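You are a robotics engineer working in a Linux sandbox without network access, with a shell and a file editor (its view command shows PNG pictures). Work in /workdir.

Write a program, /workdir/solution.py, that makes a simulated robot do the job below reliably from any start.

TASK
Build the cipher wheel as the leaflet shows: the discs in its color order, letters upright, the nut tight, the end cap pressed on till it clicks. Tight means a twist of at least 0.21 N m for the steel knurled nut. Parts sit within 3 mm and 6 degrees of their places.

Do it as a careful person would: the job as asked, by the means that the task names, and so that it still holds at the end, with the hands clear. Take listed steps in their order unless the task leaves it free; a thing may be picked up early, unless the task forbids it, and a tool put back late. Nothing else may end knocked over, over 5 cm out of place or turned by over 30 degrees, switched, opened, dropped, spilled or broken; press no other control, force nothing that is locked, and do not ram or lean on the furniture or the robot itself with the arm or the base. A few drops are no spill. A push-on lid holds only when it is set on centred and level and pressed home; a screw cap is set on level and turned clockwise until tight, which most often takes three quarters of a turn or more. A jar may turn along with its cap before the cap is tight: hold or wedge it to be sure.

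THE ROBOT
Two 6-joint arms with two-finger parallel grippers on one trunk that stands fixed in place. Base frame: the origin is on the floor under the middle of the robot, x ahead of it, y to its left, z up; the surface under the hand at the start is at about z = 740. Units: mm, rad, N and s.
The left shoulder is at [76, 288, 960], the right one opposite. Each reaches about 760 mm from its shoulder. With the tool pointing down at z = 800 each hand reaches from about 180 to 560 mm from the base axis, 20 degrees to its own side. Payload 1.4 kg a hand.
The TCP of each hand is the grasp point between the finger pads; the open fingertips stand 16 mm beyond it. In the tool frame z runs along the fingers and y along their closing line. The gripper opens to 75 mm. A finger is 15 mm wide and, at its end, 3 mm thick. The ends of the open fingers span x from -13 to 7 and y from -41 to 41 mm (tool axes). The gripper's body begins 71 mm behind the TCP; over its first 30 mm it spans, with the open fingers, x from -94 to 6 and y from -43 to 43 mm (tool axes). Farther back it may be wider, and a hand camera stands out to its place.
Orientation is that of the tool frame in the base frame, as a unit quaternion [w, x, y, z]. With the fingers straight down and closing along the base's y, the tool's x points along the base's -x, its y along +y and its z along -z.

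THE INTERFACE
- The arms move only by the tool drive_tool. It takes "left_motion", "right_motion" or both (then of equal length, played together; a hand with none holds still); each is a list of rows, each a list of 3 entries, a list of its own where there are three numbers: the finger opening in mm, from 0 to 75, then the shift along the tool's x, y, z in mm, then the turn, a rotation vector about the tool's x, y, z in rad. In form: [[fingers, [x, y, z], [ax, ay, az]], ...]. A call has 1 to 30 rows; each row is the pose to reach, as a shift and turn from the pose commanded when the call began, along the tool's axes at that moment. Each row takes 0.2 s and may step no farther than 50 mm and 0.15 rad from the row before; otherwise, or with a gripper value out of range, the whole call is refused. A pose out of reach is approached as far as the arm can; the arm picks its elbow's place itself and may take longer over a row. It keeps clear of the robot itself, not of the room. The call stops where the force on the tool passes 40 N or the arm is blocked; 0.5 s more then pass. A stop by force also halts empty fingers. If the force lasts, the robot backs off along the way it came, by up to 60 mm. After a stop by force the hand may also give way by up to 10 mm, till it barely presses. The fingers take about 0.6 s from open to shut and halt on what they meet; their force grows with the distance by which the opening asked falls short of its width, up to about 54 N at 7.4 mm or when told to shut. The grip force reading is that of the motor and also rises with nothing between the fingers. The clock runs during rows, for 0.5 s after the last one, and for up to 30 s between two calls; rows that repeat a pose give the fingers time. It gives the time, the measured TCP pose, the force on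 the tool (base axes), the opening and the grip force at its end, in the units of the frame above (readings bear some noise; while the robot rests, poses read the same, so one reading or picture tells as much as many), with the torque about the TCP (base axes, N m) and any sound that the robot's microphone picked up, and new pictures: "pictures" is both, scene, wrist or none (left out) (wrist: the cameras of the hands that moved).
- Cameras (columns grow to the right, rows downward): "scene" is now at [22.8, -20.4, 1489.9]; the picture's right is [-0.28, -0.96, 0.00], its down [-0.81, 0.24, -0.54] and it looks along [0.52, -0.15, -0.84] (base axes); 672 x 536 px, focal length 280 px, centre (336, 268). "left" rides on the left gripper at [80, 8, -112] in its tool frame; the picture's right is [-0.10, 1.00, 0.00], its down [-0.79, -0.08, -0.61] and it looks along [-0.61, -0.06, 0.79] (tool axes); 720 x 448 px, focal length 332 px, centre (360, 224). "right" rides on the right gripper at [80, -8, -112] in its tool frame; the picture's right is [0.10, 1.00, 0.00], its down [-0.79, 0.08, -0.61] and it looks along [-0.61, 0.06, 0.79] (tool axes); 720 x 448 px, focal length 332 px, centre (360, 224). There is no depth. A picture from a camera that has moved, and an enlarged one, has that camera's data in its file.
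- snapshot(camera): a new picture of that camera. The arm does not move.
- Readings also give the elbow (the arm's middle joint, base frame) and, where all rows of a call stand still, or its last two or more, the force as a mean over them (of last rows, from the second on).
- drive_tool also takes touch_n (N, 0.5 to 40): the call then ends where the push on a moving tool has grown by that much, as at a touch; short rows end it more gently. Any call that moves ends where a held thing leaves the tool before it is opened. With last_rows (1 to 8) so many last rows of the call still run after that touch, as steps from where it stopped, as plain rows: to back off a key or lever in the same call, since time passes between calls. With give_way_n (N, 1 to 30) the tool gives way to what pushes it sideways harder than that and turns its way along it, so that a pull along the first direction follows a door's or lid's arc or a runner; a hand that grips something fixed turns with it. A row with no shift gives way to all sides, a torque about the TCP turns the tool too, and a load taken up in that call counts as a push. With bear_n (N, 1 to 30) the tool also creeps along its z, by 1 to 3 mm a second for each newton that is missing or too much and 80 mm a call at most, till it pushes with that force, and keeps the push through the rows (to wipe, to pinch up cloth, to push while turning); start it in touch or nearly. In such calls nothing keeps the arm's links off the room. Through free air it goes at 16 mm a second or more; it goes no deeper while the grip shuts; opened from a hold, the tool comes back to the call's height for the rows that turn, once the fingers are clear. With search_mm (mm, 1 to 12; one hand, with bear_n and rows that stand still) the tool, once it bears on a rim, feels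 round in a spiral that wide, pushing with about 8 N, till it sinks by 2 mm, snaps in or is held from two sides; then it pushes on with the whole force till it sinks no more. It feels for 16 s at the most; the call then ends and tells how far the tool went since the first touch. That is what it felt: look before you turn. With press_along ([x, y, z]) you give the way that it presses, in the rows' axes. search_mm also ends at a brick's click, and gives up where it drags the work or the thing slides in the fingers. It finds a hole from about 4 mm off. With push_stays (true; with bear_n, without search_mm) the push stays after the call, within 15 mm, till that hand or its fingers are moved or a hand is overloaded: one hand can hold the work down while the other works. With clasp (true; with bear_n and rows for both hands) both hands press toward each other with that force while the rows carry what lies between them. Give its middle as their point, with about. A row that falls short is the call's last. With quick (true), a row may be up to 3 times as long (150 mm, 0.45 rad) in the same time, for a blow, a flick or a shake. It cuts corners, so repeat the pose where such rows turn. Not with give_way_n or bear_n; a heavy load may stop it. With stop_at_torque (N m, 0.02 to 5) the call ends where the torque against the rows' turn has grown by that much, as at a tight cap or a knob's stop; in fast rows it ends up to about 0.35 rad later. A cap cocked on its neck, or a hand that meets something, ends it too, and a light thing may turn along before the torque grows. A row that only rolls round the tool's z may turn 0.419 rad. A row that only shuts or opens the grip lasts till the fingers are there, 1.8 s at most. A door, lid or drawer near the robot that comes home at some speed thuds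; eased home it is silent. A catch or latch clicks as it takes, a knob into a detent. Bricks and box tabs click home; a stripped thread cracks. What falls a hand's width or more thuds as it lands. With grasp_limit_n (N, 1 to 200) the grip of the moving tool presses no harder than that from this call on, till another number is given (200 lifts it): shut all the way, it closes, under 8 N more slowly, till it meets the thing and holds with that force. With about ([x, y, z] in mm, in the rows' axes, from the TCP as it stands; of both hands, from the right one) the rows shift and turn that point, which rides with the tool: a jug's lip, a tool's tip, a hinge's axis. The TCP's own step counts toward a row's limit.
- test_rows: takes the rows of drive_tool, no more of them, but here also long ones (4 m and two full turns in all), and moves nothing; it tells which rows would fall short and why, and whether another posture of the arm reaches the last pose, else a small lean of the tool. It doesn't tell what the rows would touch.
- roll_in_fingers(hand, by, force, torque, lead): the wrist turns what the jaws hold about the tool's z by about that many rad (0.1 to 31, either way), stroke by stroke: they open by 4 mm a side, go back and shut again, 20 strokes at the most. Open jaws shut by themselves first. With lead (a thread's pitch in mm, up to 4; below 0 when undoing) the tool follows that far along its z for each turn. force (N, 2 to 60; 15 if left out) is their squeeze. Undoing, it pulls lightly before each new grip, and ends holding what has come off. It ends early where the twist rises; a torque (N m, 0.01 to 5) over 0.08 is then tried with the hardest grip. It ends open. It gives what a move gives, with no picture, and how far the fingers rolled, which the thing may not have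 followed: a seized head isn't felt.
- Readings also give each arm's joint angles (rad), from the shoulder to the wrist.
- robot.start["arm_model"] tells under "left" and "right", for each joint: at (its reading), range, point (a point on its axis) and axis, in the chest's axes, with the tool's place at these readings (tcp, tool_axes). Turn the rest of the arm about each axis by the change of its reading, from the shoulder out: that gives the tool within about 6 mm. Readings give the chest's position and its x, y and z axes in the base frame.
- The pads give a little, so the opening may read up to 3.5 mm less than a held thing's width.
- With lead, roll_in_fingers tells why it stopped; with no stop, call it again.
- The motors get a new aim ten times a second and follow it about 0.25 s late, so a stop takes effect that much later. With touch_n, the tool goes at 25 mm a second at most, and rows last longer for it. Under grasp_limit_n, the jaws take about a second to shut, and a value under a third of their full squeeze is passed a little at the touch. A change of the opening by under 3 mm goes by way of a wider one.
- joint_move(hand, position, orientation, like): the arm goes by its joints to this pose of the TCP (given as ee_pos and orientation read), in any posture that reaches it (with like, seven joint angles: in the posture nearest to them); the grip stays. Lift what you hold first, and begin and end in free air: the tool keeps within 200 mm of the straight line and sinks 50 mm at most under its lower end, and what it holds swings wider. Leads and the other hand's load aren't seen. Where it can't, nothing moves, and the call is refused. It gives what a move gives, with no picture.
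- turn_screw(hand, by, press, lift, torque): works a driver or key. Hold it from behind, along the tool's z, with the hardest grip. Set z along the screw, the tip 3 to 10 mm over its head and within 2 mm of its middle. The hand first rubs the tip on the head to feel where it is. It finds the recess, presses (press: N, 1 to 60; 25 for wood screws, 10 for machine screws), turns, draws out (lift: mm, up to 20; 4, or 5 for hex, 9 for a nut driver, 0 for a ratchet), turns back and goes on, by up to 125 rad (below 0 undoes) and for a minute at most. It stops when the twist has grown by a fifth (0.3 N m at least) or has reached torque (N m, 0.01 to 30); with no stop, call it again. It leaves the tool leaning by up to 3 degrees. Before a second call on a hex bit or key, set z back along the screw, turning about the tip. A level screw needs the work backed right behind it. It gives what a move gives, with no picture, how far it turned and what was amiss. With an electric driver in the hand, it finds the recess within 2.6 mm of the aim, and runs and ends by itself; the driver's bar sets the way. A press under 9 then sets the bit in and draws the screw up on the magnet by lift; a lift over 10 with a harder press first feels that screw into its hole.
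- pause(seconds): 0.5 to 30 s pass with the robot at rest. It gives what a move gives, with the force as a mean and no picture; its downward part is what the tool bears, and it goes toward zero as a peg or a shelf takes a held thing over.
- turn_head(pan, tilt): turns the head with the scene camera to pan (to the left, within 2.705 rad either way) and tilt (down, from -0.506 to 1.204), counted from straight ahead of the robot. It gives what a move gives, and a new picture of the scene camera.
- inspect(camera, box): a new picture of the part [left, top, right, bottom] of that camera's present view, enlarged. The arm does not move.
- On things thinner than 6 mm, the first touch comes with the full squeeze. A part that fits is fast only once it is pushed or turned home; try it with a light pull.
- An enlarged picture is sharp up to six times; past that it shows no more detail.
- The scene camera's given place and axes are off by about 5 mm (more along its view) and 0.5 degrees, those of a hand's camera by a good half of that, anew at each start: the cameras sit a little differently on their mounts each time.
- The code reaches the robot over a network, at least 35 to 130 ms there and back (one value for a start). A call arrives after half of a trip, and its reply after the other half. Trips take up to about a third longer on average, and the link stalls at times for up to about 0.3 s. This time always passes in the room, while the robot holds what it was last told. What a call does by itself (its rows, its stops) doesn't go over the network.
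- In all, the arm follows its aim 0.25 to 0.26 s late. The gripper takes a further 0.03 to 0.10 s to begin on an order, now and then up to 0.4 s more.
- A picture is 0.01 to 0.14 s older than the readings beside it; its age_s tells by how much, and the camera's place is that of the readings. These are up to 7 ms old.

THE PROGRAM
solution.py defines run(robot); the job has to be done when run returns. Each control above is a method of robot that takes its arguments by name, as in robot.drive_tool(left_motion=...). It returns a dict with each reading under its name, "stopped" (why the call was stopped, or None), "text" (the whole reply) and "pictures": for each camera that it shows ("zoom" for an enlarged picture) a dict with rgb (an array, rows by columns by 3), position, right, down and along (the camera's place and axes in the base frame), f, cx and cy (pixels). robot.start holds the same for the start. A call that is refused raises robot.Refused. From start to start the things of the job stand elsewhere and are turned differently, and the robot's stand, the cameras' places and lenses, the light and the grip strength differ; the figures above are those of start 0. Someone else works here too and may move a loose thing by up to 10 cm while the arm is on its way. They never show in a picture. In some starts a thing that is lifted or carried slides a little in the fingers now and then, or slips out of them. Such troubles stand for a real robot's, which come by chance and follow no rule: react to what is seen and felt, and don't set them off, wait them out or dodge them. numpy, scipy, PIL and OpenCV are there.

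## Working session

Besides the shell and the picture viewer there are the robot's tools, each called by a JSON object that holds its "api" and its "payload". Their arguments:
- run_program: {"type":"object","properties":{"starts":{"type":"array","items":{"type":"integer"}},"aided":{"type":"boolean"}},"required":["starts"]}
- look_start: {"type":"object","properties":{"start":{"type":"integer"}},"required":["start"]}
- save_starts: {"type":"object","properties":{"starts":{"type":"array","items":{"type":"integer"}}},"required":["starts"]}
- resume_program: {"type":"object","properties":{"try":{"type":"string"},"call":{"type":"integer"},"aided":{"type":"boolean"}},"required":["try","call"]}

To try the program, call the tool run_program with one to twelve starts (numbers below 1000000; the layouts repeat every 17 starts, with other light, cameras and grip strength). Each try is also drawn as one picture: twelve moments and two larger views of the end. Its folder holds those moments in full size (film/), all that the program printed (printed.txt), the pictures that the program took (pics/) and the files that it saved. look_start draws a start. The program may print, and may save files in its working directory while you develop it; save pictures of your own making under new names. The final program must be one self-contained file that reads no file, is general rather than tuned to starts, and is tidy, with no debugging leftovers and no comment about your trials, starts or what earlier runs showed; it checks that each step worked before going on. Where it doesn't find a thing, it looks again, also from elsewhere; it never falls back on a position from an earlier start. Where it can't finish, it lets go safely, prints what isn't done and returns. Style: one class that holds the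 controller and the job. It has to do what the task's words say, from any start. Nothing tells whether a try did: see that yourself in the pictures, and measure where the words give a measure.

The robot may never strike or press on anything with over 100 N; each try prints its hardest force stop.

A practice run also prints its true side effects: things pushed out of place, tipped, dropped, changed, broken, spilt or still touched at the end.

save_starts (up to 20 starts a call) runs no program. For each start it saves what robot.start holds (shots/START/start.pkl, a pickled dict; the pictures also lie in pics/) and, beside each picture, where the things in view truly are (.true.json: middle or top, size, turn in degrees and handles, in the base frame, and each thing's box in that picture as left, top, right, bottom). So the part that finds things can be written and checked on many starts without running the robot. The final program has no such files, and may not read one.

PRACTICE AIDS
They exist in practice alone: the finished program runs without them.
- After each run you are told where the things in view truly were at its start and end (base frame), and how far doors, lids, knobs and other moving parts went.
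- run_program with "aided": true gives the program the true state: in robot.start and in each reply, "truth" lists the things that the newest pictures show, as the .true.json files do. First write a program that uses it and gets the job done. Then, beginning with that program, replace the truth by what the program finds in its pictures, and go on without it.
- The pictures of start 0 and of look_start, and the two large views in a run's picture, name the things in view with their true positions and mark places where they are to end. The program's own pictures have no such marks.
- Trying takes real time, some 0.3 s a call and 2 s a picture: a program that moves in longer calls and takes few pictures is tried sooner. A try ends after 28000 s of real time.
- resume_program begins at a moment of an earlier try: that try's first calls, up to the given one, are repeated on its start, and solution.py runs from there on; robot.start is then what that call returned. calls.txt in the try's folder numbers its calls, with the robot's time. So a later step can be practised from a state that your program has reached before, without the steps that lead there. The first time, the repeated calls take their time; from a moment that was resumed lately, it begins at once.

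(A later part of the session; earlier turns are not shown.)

```bash
cd /workdir && cat src/z_dev.py; cat mk.sh; cat view/layouts.txt; cat tools/ed.py tools/sec.sh
```

```text
# ================================================================ development logging
import pickle, time, traceback, copy, os
np.set_printoptions(precision=1, suppress=True, linewidth=200)
DEV = SimpleNamespace(n=0, t=0.0, truth=[], b=None, pics={}, cpu=time.process_time())
def log(*a):
    with open('log.txt', 'a') as f: print('%3d %5.1f' % (DEV.n, DEV.t), *a, file=f)
def dump(name, obj):
    with open(name, 'ab') as f: pickle.dump(obj, f)
class Proxy:
    def __init__(s, robot): s.r = robot; s.start = robot.start; s.Refused = robot.Refused; s.keep('start', {}, robot.start)
    def keep(s, name, kw, r):
        DEV.t = r.get('t', DEV.t)
        if r.get('truth'): DEV.truth = r['truth']
        dump('log.pkl', (DEV.n, name, {k: v for k, v in r.items() if k != 'pictures'}, kw))
        if name == 'drive_tool':
            h = 'left' if 'left_motion' in kw else 'right'
            extra = [l for l in r['text'].split('\n') if not l.startswith(('t:', 'left_', 'right_', 'chest', 'head pan', 'stops so far', 'stopped', 'truth')) and 'joints allow' not in l]
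            st = r['stopped']
            if st and 'changed by as much' in st: st = 'TOUCH ' + st[11:17]
            opts = {k: v for k, v in kw.items() if k in ('touch_n', 'search_mm', 'stop_at_torque')}
            log('     drive', h[0], len(kw[h + '_motion']), opts or '', np.array(r[h + '_ee_pos']), 'gap', r[h + '_finger_gap'], 'F', r[h + '_force'], 'M', r[h + '_moment'], st or '', [e[:200] for e in extra] or '')
    def __getattr__(s, name):
        def call(**kw):
            r = getattr(s.r, name)(**kw); DEV.n += 1; s.keep(name, kw, r); return r
        return call
def pack(view):
    key = hash(view.rgb[::16, ::16].tobytes())
    if key not in DEV.pics:
        DEV.pics[key] = 'v%03d_%d.png' % (DEV.n, len(DEV.pics)); os.makedirs('views', exist_ok=True)
        cv2.imwrite('views/' + DEV.pics[key], np.uint8(view.rgb[..., ::-1] * 255 + .5), [cv2.IMWRITE_PNG_COMPRESSION, 1])
    return dict(file=DEV.pics[key], origin=view.origin.copy(), axes=view.axes.copy(), focal=view.focal, centre=view.centre, clear=np.packbits(view.clear), screens=[[plain(list(a)), b] for a, b in view.screens])
def plain(x):
    if isinstance(x, Solid): return ('Solid', tuple(x))
    if isinstance(x, list): return [plain(v) for v in x]
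    return copy.deepcopy(x)
def spy(name, describe):
    inner = globals()[name]
    def outer(view, *a):
        t = time.process_time(); r = inner(view, *a)
        dump('views.pkl', (DEV.n, name, pack(view), [plain(v) for v in a if not isinstance(v, np.ndarray) or v.size < 50], plain(r), DEV.truth))
        log('   ', name, describe(r, *a), '%.1fs' % (time.process_time() - t))
        return r
    globals()[name] = outer
def deg(v): return np.degrees(v)
spy('locate', lambda r, s, g, *a: '%s m %.2f q %.2f d %s yaw %.1f lean %s' % (s[0].colour, r.match, r.quality, r.origin - g.origin, deg(wrapped(yaw_of(r) - yaw_of(g))), deg(r.axes[:2, 2])))
spy('fit_held', lambda r, t, s, g, d: '%s m %.2f q %.2f d %s rot %s' % ('SLID' if r.slid else '', r.match, r.quality, (r.origin - g.origin) @ t.axes, deg(Rotation.from_matrix(r.axes @ g.axes.T).as_rotvec() @ t.axes)))
spy('fit_fingertips', lambda r, t, g: 'q %.2f %s' % (r.quality, to_local(t, r.origin)))
spy('showing', lambda r, *a: '%.2f' % r)
spy('search_table', lambda r, s, *a: s[0].colour + ' ' + ' '.join('%.2f@%d,%d' % (p.match, *p.origin[:2]) for p in sorted(r, key=lambda p: -p.match)[:2]))
def true_of(name, near):
    key = {'nut': 'knurled', 'first post': 'brass post', 'second post': 'brass post'}.get(name, name.replace(' disc', ' cipher'))
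    c = [t for t in DEV.truth if key in t['name']]
    return min(c, key=lambda t: np.linalg.norm(np.subtract(t['centre'], near))) if c else None
def trace(name, after=None):
    inner = getattr(CipherWheelBuilder, name)
    def outer(self, *a, **k):
        names = [getattr(v, 'name') for v in a if hasattr(v, 'name')]
        if not after: log('==' if name in ('add', 'tighten', 'get_ready', 'survey', 'relay', 'back_off') else ' -', name, *names)
        try: r = inner(self, *a, **k)
        except RuntimeError as e:
            if not getattr(e, 'told', 0): log('!!', name, e); e.told = 1
            raise
        if after: after(self, r, *a, **k)
        return r
    setattr(CipherWheelBuilder, name, outer)
def after_sight(self, r, arm, thing, *a, **k):
    if arm.held and thing is self.foot:
        est = self.held_place(arm).origin - self.seat_of(arm.held, 0).origin
        h, f = true_of(arm.held.name, self.held_place(arm).origin + 50 * UP), true_of('foot', 0)
        if h and f:
            y = f['yaw'] * DEGREE; y = yaw_of(self.foot.place) + wrapped(y - yaw_of(self.foot.place), math.pi)
            tr = np.subtract(h['centre'], f['centre']) - arm.held.x * np.array([math.cos(y), math.sin(y), 0]); tr[2] = h['foot_top_z'][0] - TABLE
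            mid = to_world(self.held_place(arm), max(s.high for s in arm.held.solids) / 2 * UP) - self.seat_of(arm.held, 0).origin; mid[2] = est[2]
            log('    OVER est', est, 'true', tr, 'tilt', h['tilt'], 'ERR', mid - tr)
        else: log('    OVER est', est)
def after_plan(self, r, *a):
    log('    plan', r and '%s cost %.1f tilt %.0f take yaw %.0f' % (r.arm.name, r.cost, deg(r.take[4]), deg(r.take[3])))
for name in ('add', 'tighten', 'get_ready', 'survey', 'relay', 'back_off', 'calibrate', 'grasp', 'put_down', 'line_up', 'lower_in', 'release', 'twist_tight', 'press_cap', 'confirm_seated', 'look_at'): trace(name)
trace('plan_putting', lambda s, r, *a: log('    put yaw', r and (round(deg(r.yaw)), round(float(r.cost), 1)))); trace('sight', after_sight); trace('plan_transfer', after_plan)
trace('plan_site', lambda s, r: log('    site', r[0].origin, 'from', s.foot.place.origin, [t.name for t in r[1]]))
trace('plan_strokes', lambda s, r: log('    strokes', r.arm.name, deg([r.tilt, r.first, r.last])))
trace('measure_errors', lambda s, r, arm: log('    lean', deg(Rotation.from_matrix(r[0]).as_rotvec()), 'shift', r[1]))
def run(robot):
    try:
        b = CipherWheelBuilder(Proxy(robot))
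        if BUILT:
            b.built = [*b.discs, *b.posts, b.bridge, b.nut][:BUILT]
            for p in b.posts:
                if p in b.built: p.slot = None
            b.update_models()
            inner = b.add; b.add = lambda part: None if part in b.built else inner(part)
            b.plan_site = lambda: (b.foot.place, [])
        b.build()
    except Exception:
        log(traceback.format_exc()); print(traceback.format_exc()[-600:])
    log('END cpu %.0f' % (time.process_time() - DEV.cpu))
#!/bin/bash
# mk.sh dev [built] | final
cd /workdir
if [ "$1" = final ]; then cat src/[a-y]_*.py > solution.py; else cat src/[a-z]_*.py > solution.py; echo "BUILT = ${2:-0}" >> solution.py; fi
python3 -m py_compile solution.py && wc -l solution.py
== 0 [323.9, 80.4, 963.0] [300.5, -256.7, 988.7] [-0.288, 0.998] [0.1, 0.1, 960.0]
    blue cipher disc [342.0, -312.0, 746.0] [48.0, 48.0, 12.0] 98.0 0 [740.0, 752.0] 
    brass post [508.0, -255.0, 799.0] [14.0, 14.0, 106.0] 97.0 0 [745.0, 852.0] 
    brass post [513.0, -303.0, 799.0] [14.0, 14.0, 106.0] 97.0 0 [745.0, 852.0] 
    brass thumb nut [405.0, 248.0, 747.0] [25.0, 25.0, 14.0] 90.0 0 [740.0, 754.0] 
    brass thumb nut [425.0, 194.0, 747.0] [25.0, 25.0, 14.0] 90.0 0 [740.0, 754.0] 
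    green iron foot [563.0, -113.0, 810.0] [120.0, 80.0, 141.0] -43.0 0 [740.0, 881.0] 
    letter block [480.0, 240.0, 756.0] [20.0, 24.0, 31.0] -87.0 0 [740.0, 771.0] 
    maple bridge [341.0, -152.0, 745.0] [104.0, 24.0, 10.0] -104.0 0 [740.0, 750.0] 
    orange cipher disc [421.0, -176.0, 746.0] [48.0, 48.0, 12.0] -170.0 0 [740.0, 752.0] 
    purple cipher disc [533.0, 25.0, 746.0] [48.0, 48.0, 12.0] -126.0 0 [740.0, 752.0] 
    red cipher disc [423.0, -38.0, 746.0] [48.0, 48.0, 12.0] -57.0 0 [740.0, 752.0] 
    steel knurled nut [349.0, 27.0, 747.0] [30.0, 30.0, 14.0] 113.0 0 [740.0, 754.0] 
    teal cipher disc [483.0, 120.0, 746.0] [48.0, 48.0, 12.0] -17.0 0 [740.0, 752.0] 
    white cipher disc [427.0, -309.0, 746.0] [48.0, 48.0, 12.0] -28.0 0 [740.0, 752.0] 
    white end cap [378.0, 93.0, 750.0] [16.0, 16.0, 20.0] 123.0 0 [740.0, 760.0] 
    yellow cipher disc [562.0, 109.0, 746.0] [48.0, 48.0, 12.0] 169.0 0 [740.0, 752.0] 
== 1 [274.2, 284.6, 1020.5] [273.3, -7.9, 987.3] [0.243, 1.058] [0.0, 0.1, 960.0]
    blue cipher disc [258.0, -101.0, 746.0] [48.0, 48.0, 12.0] 61.0 0 [740.0, 752.0] 
    brass post [413.0, -80.0, 799.0] [14.0, 14.0, 106.0] 83.0 0 [745.0, 852.0] 
    brass post [419.0, -33.0, 799.0] [14.0, 14.0, 106.0] 83.0 0 [745.0, 852.0] 
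    brass thumb nut [305.0, 448.0, 747.0] [25.0, 25.0, 14.0] 90.0 0 [740.0, 754.0] 
    brass thumb nut [325.0, 394.0, 747.0] [25.0, 25.0, 14.0] 90.0 0 [740.0, 754.0] 
    green iron foot [358.0, 106.0, 810.0] [120.0, 80.0, 141.0] -91.0 0 [740.0, 881.0] 
    maple bridge [233.0, 199.0, 745.0] [104.0, 24.0, 10.0] -72.0 0 [740.0, 750.0] 
    orange cipher disc [257.0, -6.0, 746.0] [48.0, 48.0, 12.0] -60.0 0 [740.0, 752.0] 
    post holder [416.0, -56.0, 748.0] [90.0, 34.0, 16.0] -97.0 0 [740.0, 756.0] 
    purple cipher disc [444.0, 182.0, 746.0] [48.0, 48.0, 12.0] 80.0 0 [740.0, 752.0] 
    red cipher disc [231.0, 96.0, 746.0] [48.0, 48.0, 12.0] -101.0 0 [740.0, 752.0] 
    steel knurled nut [257.0, 300.0, 747.0] [30.0, 30.0, 14.0] -38.0 0 [740.0, 754.0] 
    teal cipher disc [348.0, 242.0, 746.0] [48.0, 48.0, 12.0] 52.0 0 [740.0, 752.0] 
    white cipher disc [342.0, -38.0, 746.0] [48.0, 48.0, 12.0] -135.0 0 [740.0, 752.0] 
    white end cap [242.0, 408.0, 750.0] [16.0, 16.0, 20.0] 129.0 0 [740.0, 760.0] 
    yellow cipher disc [456.0, 332.0, 746.0] [48.0, 48.0, 12.0] -151.0 0 [740.0, 752.0] 
== 2 [289.8, 165.1, 1000.8] [317.3, -103.9, 963.1] [0.098, 0.986] [-0.0, 0.1, 960.0]
    blue cipher disc [430.0, -152.0, 746.0] [48.0, 48.0, 12.0] -30.0 0 [740.0, 752.0] 
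    brass post [585.0, -180.0, 799.0] [14.0, 14.0, 106.0] 75.0 0 [745.0, 852.0] 
    brass post [598.0, -134.0, 799.0] [14.0, 14.0, 106.0] 75.0 0 [745.0, 852.0] 
    brass thumb nut [455.0, 348.0, 747.0] [25.0, 25.0, 14.0] 90.0 0 [740.0, 754.0] 
    brass thumb nut [475.0, 294.0, 747.0] [25.0, 25.0, 14.0] 90.0 0 [740.0, 754.0] 
    green iron foot [548.0, -35.0, 810.0] [120.0, 80.0, 141.0] -20.0 0 [740.0, 881.0] 
    maple bridge [404.0, -230.0, 745.0] [104.0, 24.0, 10.0] 178.0 0 [740.0, 750.0] 
    orange cipher disc [367.0, 84.0, 746.0] [48.0, 48.0, 12.0] -177.0 0 [740.0, 752.0] 
    post holder [591.0, -157.0, 748.0] [90.0, 34.0, 16.0] -105.0 0 [740.0, 756.0] 
    purple cipher disc [589.0, 77.0, 746.0] [48.0, 48.0, 12.0] 101.0 0 [740.0, 752.0] 
    red cipher disc [395.0, 252.0, 746.0] [48.0, 48.0, 12.0] 173.0 0 [740.0, 752.0] 
    steel knurled nut [445.0, 71.0, 747.0] [30.0, 30.0, 14.0] 156.0 0 [740.0, 754.0] 
    teal cipher disc [411.0, 174.0, 746.0] [48.0, 48.0, 12.0] 54.0 0 [740.0, 752.0] 
    white cipher disc [377.0, -59.0, 746.0] [48.0, 48.0, 12.0] 4.0 0 [740.0, 752.0] 
    white end cap [503.0, 193.0, 750.0] [16.0, 16.0, 20.0] -49.0 0 [740.0, 760.0] 
    yellow cipher disc [562.0, 246.0, 746.0] [48.0, 48.0, 12.0] -174.0 0 [740.0, 752.0] 
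== 3 [362.9, 244.8, 963.1] [277.9, -435.9, 985.3] [0.162, 1.009] [0.0, 0.0, 960.1]
    blue cipher disc [355.0, -158.0, 746.0] [48.0, 48.0, 12.0] 25.0 0 [740.0, 752.0] 
    brass post [438.0, 19.0, 799.0] [14.0, 14.0, 106.0] 93.0 0 [745.0, 852.0] 
    brass post [440.0, -29.0, 799.0] [14.0, 14.0, 106.0] 93.0 0 [745.0, 852.0] 
    brass thumb nut [405.0, 398.0, 747.0] [25.0, 25.0, 14.0] 90.0 0 [740.0, 754.0] 
    brass thumb nut [425.0, 344.0, 747.0] [25.0, 25.0, 14.0] 90.0 0 [740.0, 754.0] 
    cipher leaflet [447.0, -432.0, 873.0] [420.0, 193.0, 265.0] -95.0 0 [740.0, 1005.0] 
    green iron foot [553.0, 46.0, 810.0] [120.0, 80.0, 141.0] -24.0 0 [740.0, 881.0] 
    maple bridge [346.0, -14.0, 745.0] [104.0, 24.0, 10.0] -100.0 0 [740.0, 750.0] 
    orange cipher disc [440.0, -102.0, 746.0] [48.0, 48.0, 12.0] -28.0 0 [740.0, 752.0] 
    purple cipher disc [366.0, 170.0, 746.0] [48.0, 48.0, 12.0] 69.0 0 [740.0, 752.0] 
    red cipher disc [424.0, 93.0, 746.0] [48.0, 48.0, 12.0] -98.0 0 [740.0, 752.0] 
    steel knurled nut [567.0, 298.0, 747.0] [30.0, 30.0, 14.0] 120.0 0 [740.0, 754.0] 
    teal cipher disc [500.0, 181.0, 746.0] [48.0, 48.0, 12.0] -15.0 0 [740.0, 752.0] 
    white cipher disc [537.0, -99.0, 746.0] [48.0, 48.0, 12.0] -161.0 0 [740.0, 752.0] 
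    white end cap [397.0, 287.0, 750.0] [16.0, 16.0, 20.0] 85.0 0 [740.0, 760.0] 
    yellow cipher disc [325.0, 248.0, 746.0] [48.0, 48.0, 12.0] 93.0 0 [740.0, 752.0] 
== 4 [312.9, 240.8, 997.0] [272.1, -25.7, 963.1] [0.326, 1.147] [0.1, -0.1, 960.2]
    blue cipher disc [238.0, -113.0, 746.0] [48.0, 48.0, 12.0] 87.0 0 [740.0, 752.0] 
    brass post [449.0, -31.0, 799.0] [14.0, 14.0, 106.0] 108.0 0 [745.0, 852.0] 
    brass post [463.0, -77.0, 799.0] [14.0, 14.0, 106.0] 108.0 0 [745.0, 852.0] 
    brass thumb nut [325.0, 394.0, 747.0] [25.0, 25.0, 14.0] 90.0 0 [740.0, 754.0] 
    green iron foot [403.0, 101.0, 810.0] [120.0, 80.0, 141.0] 179.0 0 [740.0, 881.0] 
    letter block [380.0, 440.0, 756.0] [20.0, 24.0, 31.0] -87.0 0 [740.0, 771.0] 
    maple bridge [302.0, 91.0, 745.0] [104.0, 24.0, 10.0] -87.0 0 [740.0, 750.0] 
    orange cipher disc [299.0, -14.0, 746.0] [48.0, 48.0, 12.0] -21.0 0 [740.0, 752.0] 
    post holder [456.0, -54.0, 748.0] [90.0, 34.0, 16.0] -72.0 0 [740.0, 756.0] 
    purple cipher disc [277.0, 279.0, 746.0] [48.0, 48.0, 12.0] 2.0 0 [740.0, 752.0] 
    red cipher disc [461.0, 372.0, 746.0] [48.0, 48.0, 12.0] 97.0 0 [740.0, 752.0] 
    steel knurled nut [314.0, 188.0, 747.0] [30.0, 30.0, 14.0] 59.0 0 [740.0, 754.0] 
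    teal cipher disc [223.0, 128.0, 746.0] [48.0, 48.0, 12.0] 1.0 0 [740.0, 752.0] 
    white cipher disc [353.0, -102.0, 746.0] [48.0, 48.0, 12.0] -141.0 0 [740.0, 752.0] 
    white end cap [403.0, 306.0, 750.0] [16.0, 16.0, 20.0] 92.0 0 [740.0, 760.0] 
    yellow cipher disc [414.0, 255.0, 746.0] [48.0, 48.0, 12.0] -176.0 0 [740.0, 752.0] 
== 5 [288.9, 167.0, 985.5] [316.7, -105.3, 963.2] [0.258, 1.107] [0.1, 0.1, 960.0]
    blue cipher disc [357.0, -122.0, 746.0] [48.0, 48.0, 12.0] 87.0 0 [740.0, 752.0] 
    brass post [430.0, -160.0, 799.0] [14.0, 14.0, 106.0] 68.0 0 [745.0, 852.0] 
    brass post [447.0, -115.0, 799.0] [14.0, 14.0, 106.0] 68.0 0 [745.0, 852.0] 
    brass thumb nut [355.0, 398.0, 747.0] [25.0, 25.0, 14.0] 90.0 0 [740.0, 754.0] 
    brass thumb nut [375.0, 344.0, 747.0] [25.0, 25.0, 14.0] 90.0 0 [740.0, 754.0] 
    green iron foot [388.0, 23.0, 810.0] [120.0, 80.0, 141.0] -125.0 0 [740.0, 881.0] 
    maple bridge [276.0, 40.0, 745.0] [104.0, 24.0, 10.0] 102.0 0 [740.0, 750.0] 
    orange cipher disc [287.0, -97.0, 746.0] [48.0, 48.0, 12.0] 172.0 0 [740.0, 752.0] 
    post holder [438.0, -137.0, 748.0] [90.0, 34.0, 16.0] -112.0 0 [740.0, 756.0] 
    purple cipher disc [496.0, 186.0, 746.0] [48.0, 48.0, 12.0] -7.0 0 [740.0, 752.0] 
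    red cipher disc [330.0, 156.0, 746.0] [48.0, 48.0, 12.0] 178.0 0 [740.0, 752.0] 
< truncated lines 201-223 >
...7.7, 961.8] [299.0, -148.7, 1006.2] [-0.077, 1.03] [0.1, -0.0, 960.1]
    blue cipher disc [462.0, -209.0, 746.0] [48.0, 48.0, 12.0] 77.0 0 [740.0, 752.0] 
    brass post [554.0, -98.0, 799.0] [14.0, 14.0, 106.0] 108.0 0 [745.0, 852.0] 
    brass post [569.0, -144.0, 799.0] [14.0, 14.0, 106.0] 108.0 0 [745.0, 852.0] 
    brass thumb nut [405.0, 348.0, 747.0] [25.0, 25.0, 14.0] 90.0 0 [740.0, 754.0] 
    brass thumb nut [425.0, 294.0, 747.0] [25.0, 25.0, 14.0] 90.0 0 [740.0, 754.0] 
    green iron foot [472.0, 4.0, 810.0] [120.0, 80.0, 141.0] -88.0 0 [740.0, 881.0] 
    letter block [480.0, 340.0, 756.0] [20.0, 24.0, 31.0] -87.0 0 [740.0, 771.0] 
    maple bridge [351.0, 20.0, 745.0] [104.0, 24.0, 10.0] 38.0 0 [740.0, 750.0] 
    orange cipher disc [352.0, -203.0, 746.0] [48.0, 48.0, 12.0] -24.0 0 [740.0, 752.0] 
    purple cipher disc [555.0, 2.0, 746.0] [48.0, 48.0, 12.0] 93.0 0 [740.0, 752.0] 
    red cipher disc [426.0, 193.0, 746.0] [48.0, 48.0, 12.0] -29.0 0 [740.0, 752.0] 
    steel knurled nut [568.0, 135.0, 747.0] [30.0, 30.0, 14.0] 138.0 0 [740.0, 754.0] 
    teal cipher disc [418.0, 116.0, 746.0] [48.0, 48.0, 12.0] 100.0 0 [740.0, 752.0] 
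    white cipher disc [408.0, -107.0, 746.0] [48.0, 48.0, 12.0] 87.0 0 [740.0, 752.0] 
    white end cap [365.0, 213.0, 750.0] [16.0, 16.0, 20.0] 125.0 0 [740.0, 760.0] 
    yellow cipher disc [512.0, 237.0, 746.0] [48.0, 48.0, 12.0] 107.0 0 [740.0, 752.0] 
== 8 [286.5, 425.5, 961.4] [308.6, -246.3, 962.6] [-0.037, 0.853] [-0.2, -0.0, 960.1]
    blue cipher disc [373.0, -86.0, 746.0] [48.0, 48.0, 12.0] 165.0 0 [740.0, 752.0] 
    brass post [590.0, -209.0, 799.0] [14.0, 14.0, 106.0] 71.0 0 [745.0, 852.0] 
    brass post [606.0, -164.0, 799.0] [14.0, 14.0, 106.0] 71.0 0 [745.0, 852.0] 
    green iron foot [567.0, -45.0, 810.0] [120.0, 80.0, 141.0] -52.0 0 [740.0, 881.0] 
    letter block [425.0, 550.0, 756.0] [20.0, 24.0, 31.0] -90.0 0 [740.0, 771.0] 
    letter frame [474.0, 420.0, 765.0] [130.0, 38.0, 50.0] -90.0 0 [740.0, 790.0] 
    maple bridge [453.0, -83.0, 745.0] [104.0, 24.0, 10.0] -101.0 0 [740.0, 750.0] 
    orange cipher disc [493.0, -217.0, 746.0] [48.0, 48.0, 12.0] 103.0 0 [740.0, 752.0] 
    purple cipher disc [612.0, 75.0, 746.0] [48.0, 48.0, 12.0] 151.0 0 [740.0, 752.0] 
    red cipher disc [410.0, -182.0, 746.0] [48.0, 48.0, 12.0] 79.0 0 [740.0, 752.0] 
    red stamp handle [410.0, 420.0, 768.0] [130.0, 28.0, 57.0] -90.0 0 [740.0, 797.0] 
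    steel knurled nut [518.0, 60.0, 747.0] [30.0, 30.0, 14.0] -94.0 0 [740.0, 754.0] 
    teal cipher disc [423.0, 87.0, 746.0] [48.0, 48.0, 12.0] -13.0 0 [740.0, 752.0] 
    white cipher disc [412.0, -260.0, 746.0] [48.0, 48.0, 12.0] -95.0 0 [740.0, 752.0] 
    white end cap [441.0, 145.0, 750.0] [16.0, 16.0, 20.0] -76.0 0 [740.0, 760.0] 
    yellow cipher disc [587.0, 189.0, 746.0] [48.0, 48.0, 12.0] 124.0 0 [740.0, 752.0] 
== 9 [329.3, 219.0, 962.9] [313.6, -114.2, 963.1] [0.15, 1.086] [0.2, -0.0, 959.9]
    blue cipher disc [272.0, -180.0, 746.0] [48.0, 48.0, 12.0] -93.0 0 [740.0, 752.0] 
    brass post [419.0, -166.0, 799.0] [14.0, 14.0, 106.0] 80.0 0 [745.0, 852.0] 
    brass post [427.0, -119.0, 799.0] [14.0, 14.0, 106.0] 80.0 0 [745.0, 852.0] 
    brass thumb nut [355.0, 398.0, 747.0] [25.0, 25.0, 14.0] 90.0 0 [740.0, 754.0] 
    brass thumb nut [375.0, 344.0, 747.0] [25.0, 25.0, 14.0] 90.0 0 [740.0, 754.0] 
    green iron foot [477.0, 2.0, 810.0] [120.0, 80.0, 141.0] 8.0 0 [740.0, 881.0] 
    maple bridge [434.0, 147.0, 745.0] [104.0, 24.0, 10.0] -98.0 0 [740.0, 750.0] 
    orange cipher disc [338.0, -84.0, 746.0] [48.0, 48.0, 12.0] -169.0 0 [740.0, 752.0] 
    post holder [423.0, -142.0, 748.0] [90.0, 34.0, 16.0] -100.0 0 [740.0, 756.0] 
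    purple cipher disc [519.0, 104.0, 746.0] [48.0, 48.0, 12.0] -124.0 0 [740.0, 752.0] 
    red cipher disc [301.0, 163.0, 746.0] [48.0, 48.0, 12.0] -120.0 0 [740.0, 752.0] 
    steel knurled nut [264.0, 267.0, 747.0] [30.0, 30.0, 14.0] 167.0 0 [740.0, 754.0] 
    teal cipher disc [374.0, 249.0, 746.0] [48.0, 48.0, 12.0] 89.0 0 [740.0, 752.0] 
    white cipher disc [344.0, -171.0, 746.0] [48.0, 48.0, 12.0] -86.0 0 [740.0, 752.0] 
    white end cap [492.0, 325.0, 750.0] [16.0, 16.0, 20.0] 76.0 0 [740.0, 760.0] 
    yellow cipher disc [518.0, 212.0, 746.0] [48.0, 48.0, 12.0] 65.0 0 [740.0, 752.0] 
== 10 [303.4, 138.8, 962.0] [305.6, -135.9, 1013.0] [-0.07, 1.047] [0.0, 0.2, 960.1]
    blue cipher disc [359.0, 86.0, 746.0] [48.0, 48.0, 12.0] 117.0 0 [740.0, 752.0] 
    brass post [510.0, -181.0, 799.0] [14.0, 14.0, 106.0] 84.0 0 [745.0, 852.0] 
    brass post [515.0, -133.0, 799.0] [14.0, 14.0, 106.0] 84.0 0 [745.0, 852.0] 
    brass thumb nut [405.0, 348.0, 747.0] [25.0, 25.0, 14.0] 90.0 0 [740.0, 754.0] 
    brass thumb nut [425.0, 294.0, 747.0] [25.0, 25.0, 14.0] 90.0 0 [740.0, 754.0] 
    green iron foot [485.0, -5.0, 810.0] [120.0, 80.0, 141.0] -90.0 0 [740.0, 881.0] 
    letter block [480.0, 340.0, 756.0] [20.0, 24.0, 31.0] -87.0 0 [740.0, 771.0] 
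    maple bridge [363.0, -25.0, 745.0] [104.0, 24.0, 10.0] -132.0 0 [740.0, 750.0] 
    orange cipher disc [366.0, -170.0, 746.0] [48.0, 48.0, 12.0] -14.0 0 [740.0, 752.0] 
    purple cipher disc [548.0, 133.0, 746.0] [48.0, 48.0, 12.0] -15.0 0 [740.0, 752.0] 
    red cipher disc [440.0, 115.0, 746.0] [48.0, 48.0, 12.0] -176.0 0 [740.0, 752.0] 
    steel knurled nut [557.0, 56.0, 747.0] [30.0, 30.0, 14.0] -90.0 0 [740.0, 754.0] 
    teal cipher disc [370.0, 179.0, 746.0] [48.0, 48.0, 12.0] 171.0 0 [740.0, 752.0] 
    white cipher disc [441.0, -136.0, 746.0] [48.0, 48.0, 12.0] -129.0 0 [740.0, 752.0] 
    white end cap [365.0, 251.0, 750.0] [16.0, 16.0, 20.0] -178.0 0 [740.0, 760.0] 
    yellow cipher disc [545.0, 228.0, 746.0] [48.0, 48.0, 12.0] -164.0 0 [740.0, 752.0] 
== 11 [324.8, 79.1, 962.8] [315.8, -235.6, 963.1] [-0.141, 1.14] [-0.1, -0.1, 960.0]
    blue cipher disc [275.0, -270.0, 746.0] [48.0, 48.0, 12.0] -146.0 0 [740.0, 752.0] 
    brass post [407.0, -247.0, 799.0] [14.0, 14.0, 106.0] 88.0 0 [745.0, 852.0] 
    brass post [408.0, -199.0, 799.0] [14.0, 14.0, 106.0] 88.0 0 [745.0, 852.0] 
    brass thumb nut [325.0, 244.0, 747.0] [25.0, 25.0, 14.0] 90.0 0 [740.0, 754.0] 
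    green iron foot [391.0, -45.0, 810.0] [120.0, 80.0, 141.0] -93.0 0 [740.0, 881.0] 
    letter block [380.0, 290.0, 756.0] [20.0, 24.0, 31.0] -87.0 0 [740.0, 771.0] 
    maple bridge [285.0, 0.0, 745.0] [104.0, 24.0, 10.0] -87.0 0 [740.0, 750.0] 
    orange cipher disc [256.0, -170.0, 746.0] [48.0, 48.0, 12.0] -168.0 0 [740.0, 752.0] 
    post holder [408.0, -223.0, 748.0] [90.0, 34.0, 16.0] -92.0 0 [740.0, 756.0] 
    purple cipher disc [365.0, 178.0, 746.0] [48.0, 48.0, 12.0] -87.0 0 [740.0, 752.0] 
    red cipher disc [343.0, 103.0, 746.0] [48.0, 48.0, 12.0] 110.0 0 [740.0, 752.0] 
    steel knurled nut [228.0, 31.0, 747.0] [30.0, 30.0, 14.0] 42.0 0 [740.0, 754.0] 
    teal cipher disc [455.0, 134.0, 746.0] [48.0, 48.0, 12.0] 59.0 0 [740.0, 752.0] 
    white cipher disc [345.0, -164.0, 746.0] [48.0, 48.0, 12.0] 97.0 0 [740.0, 752.0] 
    white end cap [422.0, -138.0, 750.0] [16.0, 16.0, 20.0] -82.0 0 [740.0, 760.0] 
    yellow cipher disc [246.0, 156.0, 746.0] [48.0, 48.0, 12.0] 6.0 0 [740.0, 752.0] 
== 12 [359.3, 342.1, 963.4] [268.2, -51.3, 985.7] [0.222, 1.107] [-0.2, -0.3, 960.1]
    blue cipher disc [257.0, -118.0, 746.0] [48.0, 48.0, 12.0] 67.0 0 [740.0, 752.0] 
    brass post [390.0, -165.0, 799.0] [14.0, 14.0, 106.0] 80.0 0 [745.0, 852.0] 
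    brass post [398.0, -118.0, 799.0] [14.0, 14.0, 106.0] 80.0 0 [745.0, 852.0] 
    colored pencil [521.0, 419.0, 826.0] [8.0, 7.0, 175.0] 90.0 155 [745.0, 907.0] 
    green iron foot [414.0, 14.0, 810.0] [120.0, 80.0, 141.0] -16.0 0 [740.0, 881.0] 
    letter block [330.0, 390.0, 756.0] [20.0, 24.0, 31.0] -87.0 0 [740.0, 771.0] 
    maple bridge [294.0, 2.0, 745.0] [104.0, 24.0, 10.0] 102.0 0 [740.0, 750.0] 
    orange cipher disc [284.0, 131.0, 746.0] [48.0, 48.0, 12.0] 18.0 0 [740.0, 752.0] 
    pencil [521.0, 410.0, 827.0] [8.0, 7.0, 175.0] 91.0 158 [745.0, 910.0] 
    purple cipher disc [408.0, 128.0, 746.0] [48.0, 48.0, 12.0] -119.0 0 [740.0, 752.0] 
    red cipher disc [215.0, 298.0, 746.0] [48.0, 48.0, 12.0] -163.0 0 [740.0, 752.0] 
    steel knurled nut [217.0, 137.0, 747.0] [30.0, 30.0, 14.0] 92.0 0 [740.0, 754.0] 
    teal cipher disc [288.0, 236.0, 746.0] [48.0, 48.0, 12.0] 99.0 0 [740.0, 752.0] 
    white cipher disc [188.0, 73.0, 746.0] [48.0, 48.0, 12.0] 162.0 0 [740.0, 752.0] 
    white end cap [224.0, 232.0, 750.0] [16.0, 16.0, 20.0] -16.0 0 [740.0, 760.0] 
    yellow cipher disc [377.0, 323.0, 746.0] [48.0, 48.0, 12.0] -19.0 0 [740.0, 752.0] 
== 13 [351.0, 180.1, 962.9] [311.3, -120.6, 998.1] [0.354, 0.911] [-0.1, -0.0, 960.0]
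    blue cipher disc [423.0, 12.0, 746.0] [48.0, 48.0, 12.0] -15.0 0 [740.0, 752.0] 
    brass post [537.0, -75.0, 799.0] [14.0, 14.0, 106.0] 72.0 0 [745.0, 852.0] 
    brass post [553.0, -30.0, 799.0] [14.0, 14.0, 106.0] 72.0 0 [745.0, 852.0] 
    brass thumb nut [405.0, 398.0, 747.0] [25.0, 25.0, 14.0] 90.0 0 [740.0, 754.0] 
    brass thumb nut [425.0, 344.0, 747.0] [25.0, 25.0, 14.0] 90.0 0 [740.0, 754.0] 
    green iron foot [567.0, 57.0, 810.0] [120.0, 80.0, 141.0] 1.0 0 [740.0, 881.0] 
    letter block [480.0, 390.0, 756.0] [20.0, 24.0, 31.0] -87.0 0 [740.0, 771.0] 
    maple bridge [337.0, 39.0, 745.0] [104.0, 24.0, 10.0] 108.0 0 [740.0, 750.0] 
    orange cipher disc [366.0, -67.0, 746.0] [48.0, 48.0, 12.0] -32.0 0 [740.0, 752.0] 
    purple cipher disc [556.0, 191.0, 746.0] [48.0, 48.0, 12.0] -111.0 0 [740.0, 752.0] 
    red cipher disc [428.0, 191.0, 746.0] [48.0, 48.0, 12.0] -159.0 0 [740.0, 752.0] 
    steel knurled nut [348.0, 144.0, 747.0] [30.0, 30.0, 14.0] -34.0 0 [740.0, 754.0] 
    teal cipher disc [399.0, 278.0, 746.0] [48.0, 48.0, 12.0] -8.0 0 [740.0, 752.0] 
    white cipher disc [460.0, -72.0, 746.0] [48.0, 48.0, 12.0] -157.0 0 [740.0, 752.0] 
    white end cap [307.0, -145.0, 750.0] [16.0, 16.0, 20.0] -66.0 0 [740.0, 760.0] 
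    yellow cipher disc [433.0, 87.0, 746.0] [48.0, 48.0, 12.0] -10.0 0 [740.0, 752.0] 
== 14 [313.5, 114.7, 963.0] [361.4, -216.6, 962.5] [0.0, 0.998] [-0.1, -0.1, 960.0]
    blue cipher disc [452.0, -265.0, 746.0] [48.0, 48.0, 12.0] 60.0 0 [740.0, 752.0] 
    brass post [571.0, -270.0, 799.0] [14.0, 14.0, 106.0] 76.0 0 [745.0, 852.0] 
    brass post [582.0, -223.0, 799.0] [14.0, 14.0, 106.0] 76.0 0 [745.0, 852.0] 
    brass thumb nut [455.0, 298.0, 747.0] [25.0, 25.0, 14.0] 90.0 0 [740.0, 754.0] 
    brass thumb nut [475.0, 244.0, 747.0] [25.0, 25.0, 14.0] 90.0 0 [740.0, 754.0] 
    green iron foot [615.0, -14.0, 810.0] [120.0, 80.0, 141.0] -20.0 0 [740.0, 881.0] 
    maple bridge [375.0, 2.0, 745.0] [104.0, 24.0, 10.0] -107.0 0 [740.0, 750.0] 
    orange cipher disc [459.0, -184.0, 746.0] [48.0, 48.0, 12.0] -89.0 0 [740.0, 752.0] 
    post holder [577.0, -246.0, 748.0] [90.0, 34.0, 16.0] -104.0 0 [740.0, 756.0] 
    purple cipher disc [458.0, 83.0, 746.0] [48.0, 48.0, 12.0] -85.0 0 [740.0, 752.0] 
    red cipher disc [398.0, 165.0, 746.0] [48.0, 48.0, 12.0] -170.0 0 [740.0, 752.0] 
    steel knurled nut [604.0, 211.0, 747.0] [30.0, 30.0, 14.0] 60.0 0 [740.0, 754.0] 
    teal cipher disc [500.0, 14.0, 746.0] [48.0, 48.0, 12.0] 2.0 0 [740.0, 752.0] 
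    white cipher disc [547.0, -123.0, 746.0] [48.0, 48.0, 12.0] 149.0 0 [740.0, 752.0] 
    white end cap [435.0, -126.0, 750.0] [16.0, 16.0, 20.0] 11.0 0 [740.0, 760.0] 
    yellow cipher disc [557.0, 143.0, 746.0] [48.0, 48.0, 12.0] -105.0 0 [740.0, 752.0] 
== 15 [310.5, 124.3, 962.9] [309.3, -130.0, 988.5] [-0.063, 1.107] [0.0, -0.0, 959.8]
    blue cipher disc [262.0, -223.0, 746.0] [48.0, 48.0, 12.0] 83.0 0 [740.0, 752.0] 
    brass post [438.0, -166.0, 799.0] [14.0, 14.0, 106.0] 110.0 0 [745.0, 852.0] 
    brass post [454.0, -211.0, 799.0] [14.0, 14.0, 106.0] 110.0 0 [745.0, 852.0] 
    brass thumb nut [325.0, 294.0, 747.0] [25.0, 25.0, 14.0] 90.0 0 [740.0, 754.0] 
    green iron foot [437.0, -24.0, 810.0] [120.0, 80.0, 141.0] -46.0 0 [740.0, 881.0] 
    letter block [380.0, 340.0, 756.0] [20.0, 24.0, 31.0] -87.0 0 [740.0, 771.0] 
    maple bridge [244.0, -1.0, 745.0] [104.0, 24.0, 10.0] -116.0 0 [740.0, 750.0] 
    orange cipher disc [267.0, -116.0, 746.0] [48.0, 48.0, 12.0] -44.0 0 [740.0, 752.0] 
    post holder [446.0, -189.0, 748.0] [90.0, 34.0, 16.0] -70.0 0 [740.0, 756.0] 
    purple cipher disc [408.0, 110.0, 746.0] [48.0, 48.0, 12.0] -63.0 0 [740.0, 752.0] 
    red cipher disc [331.0, 107.0, 746.0] [48.0, 48.0, 12.0] -175.0 0 [740.0, 752.0] 
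    steel knurled nut [269.0, 112.0, 747.0] [30.0, 30.0, 14.0] -174.0 0 [740.0, 754.0] 
    teal cipher disc [381.0, 231.0, 746.0] [48.0, 48.0, 12.0] 58.0 0 [740.0, 752.0] 
    white cipher disc [351.0, -176.0, 746.0] [48.0, 48.0, 12.0] -115.0 0 [740.0, 752.0] 
    white end cap [311.0, 222.0, 750.0] [16.0, 16.0, 20.0] 4.0 0 [740.0, 760.0] 
    yellow cipher disc [460.0, 268.0, 746.0] [48.0, 48.0, 12.0] -20.0 0 [740.0, 752.0] 
== 16 [311.4, 119.6, 992.2] [303.0, -140.2, 962.1] [-0.086, 1.098] [-0.0, -0.0, 959.9]
    blue cipher disc [308.0, -211.0, 746.0] [48.0, 48.0, 12.0] 83.0 0 [740.0, 752.0] 
    brass post [477.0, -179.0, 799.0] [14.0, 14.0, 106.0] 96.0 0 [745.0, 852.0] 
    brass post [483.0, -226.0, 799.0] [14.0, 14.0, 106.0] 96.0 0 [745.0, 852.0] 
    brass thumb nut [355.0, 348.0, 747.0] [25.0, 25.0, 14.0] 90.0 0 [740.0, 754.0] 
    brass thumb nut [375.0, 294.0, 747.0] [25.0, 25.0, 14.0] 90.0 0 [740.0, 754.0] 
    green iron foot [458.0, 3.0, 810.0] [120.0, 80.0, 141.0] -99.0 0 [740.0, 881.0] 
    maple bridge [343.0, -10.0, 745.0] [104.0, 24.0, 10.0] -64.0 0 [740.0, 750.0] 
    orange cipher disc [319.0, -130.0, 746.0] [48.0, 48.0, 12.0] -25.0 0 [740.0, 752.0] 
    post holder [480.0, -202.0, 748.0] [90.0, 34.0, 16.0] -84.0 0 [740.0, 756.0] 
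    purple cipher disc [481.0, 139.0, 746.0] [48.0, 48.0, 12.0] -74.0 0 [740.0, 752.0] 
    red cipher disc [390.0, 202.0, 746.0] [48.0, 48.0, 12.0] 152.0 0 [740.0, 752.0] 
    steel knurled nut [345.0, 113.0, 747.0] [30.0, 30.0, 14.0] 0.0 0 [740.0, 754.0] 
    teal cipher disc [289.0, 221.0, 746.0] [48.0, 48.0, 12.0] 36.0 0 [740.0, 752.0] 
    white cipher disc [400.0, -166.0, 746.0] [48.0, 48.0, 12.0] -22.0 0 [740.0, 752.0] 
    white end cap [267.0, 110.0, 750.0] [16.0, 16.0, 20.0] -40.0 0 [740.0, 760.0] 
    yellow cipher disc [510.0, 229.0, 746.0] [48.0, 48.0, 12.0] 62.0 0 [740.0, 752.0] 
A,B,C,D,E,Z=['/workdir/src/'+f for f in ('a_head.py','b_vision.py','c_find.py','d_plan.py','e_job.py','z_dev.py')]
def sub(f,a,b):
    s=open(f).read(); assert s.count(a)==1,(f,s.count(a),a); open(f,'w').write(s.replace(a,b))
def between(f,a,b,new):
    s=open(f).read(); i=s.index(a); j=s.index(b,i+1); open(f,'w').write(s[:i]+new+s[j:])
#!/bin/bash
# sec.sh run from-pattern to-pattern
awk -v a="$2" -v b="$3" '$0~a{on=1} on&&$0~b{exit} on' /workdir/runs/$1/log.txt | grep -v search_table | sed -e 's/  */ /g' | cut -c1-${4:-170}
```

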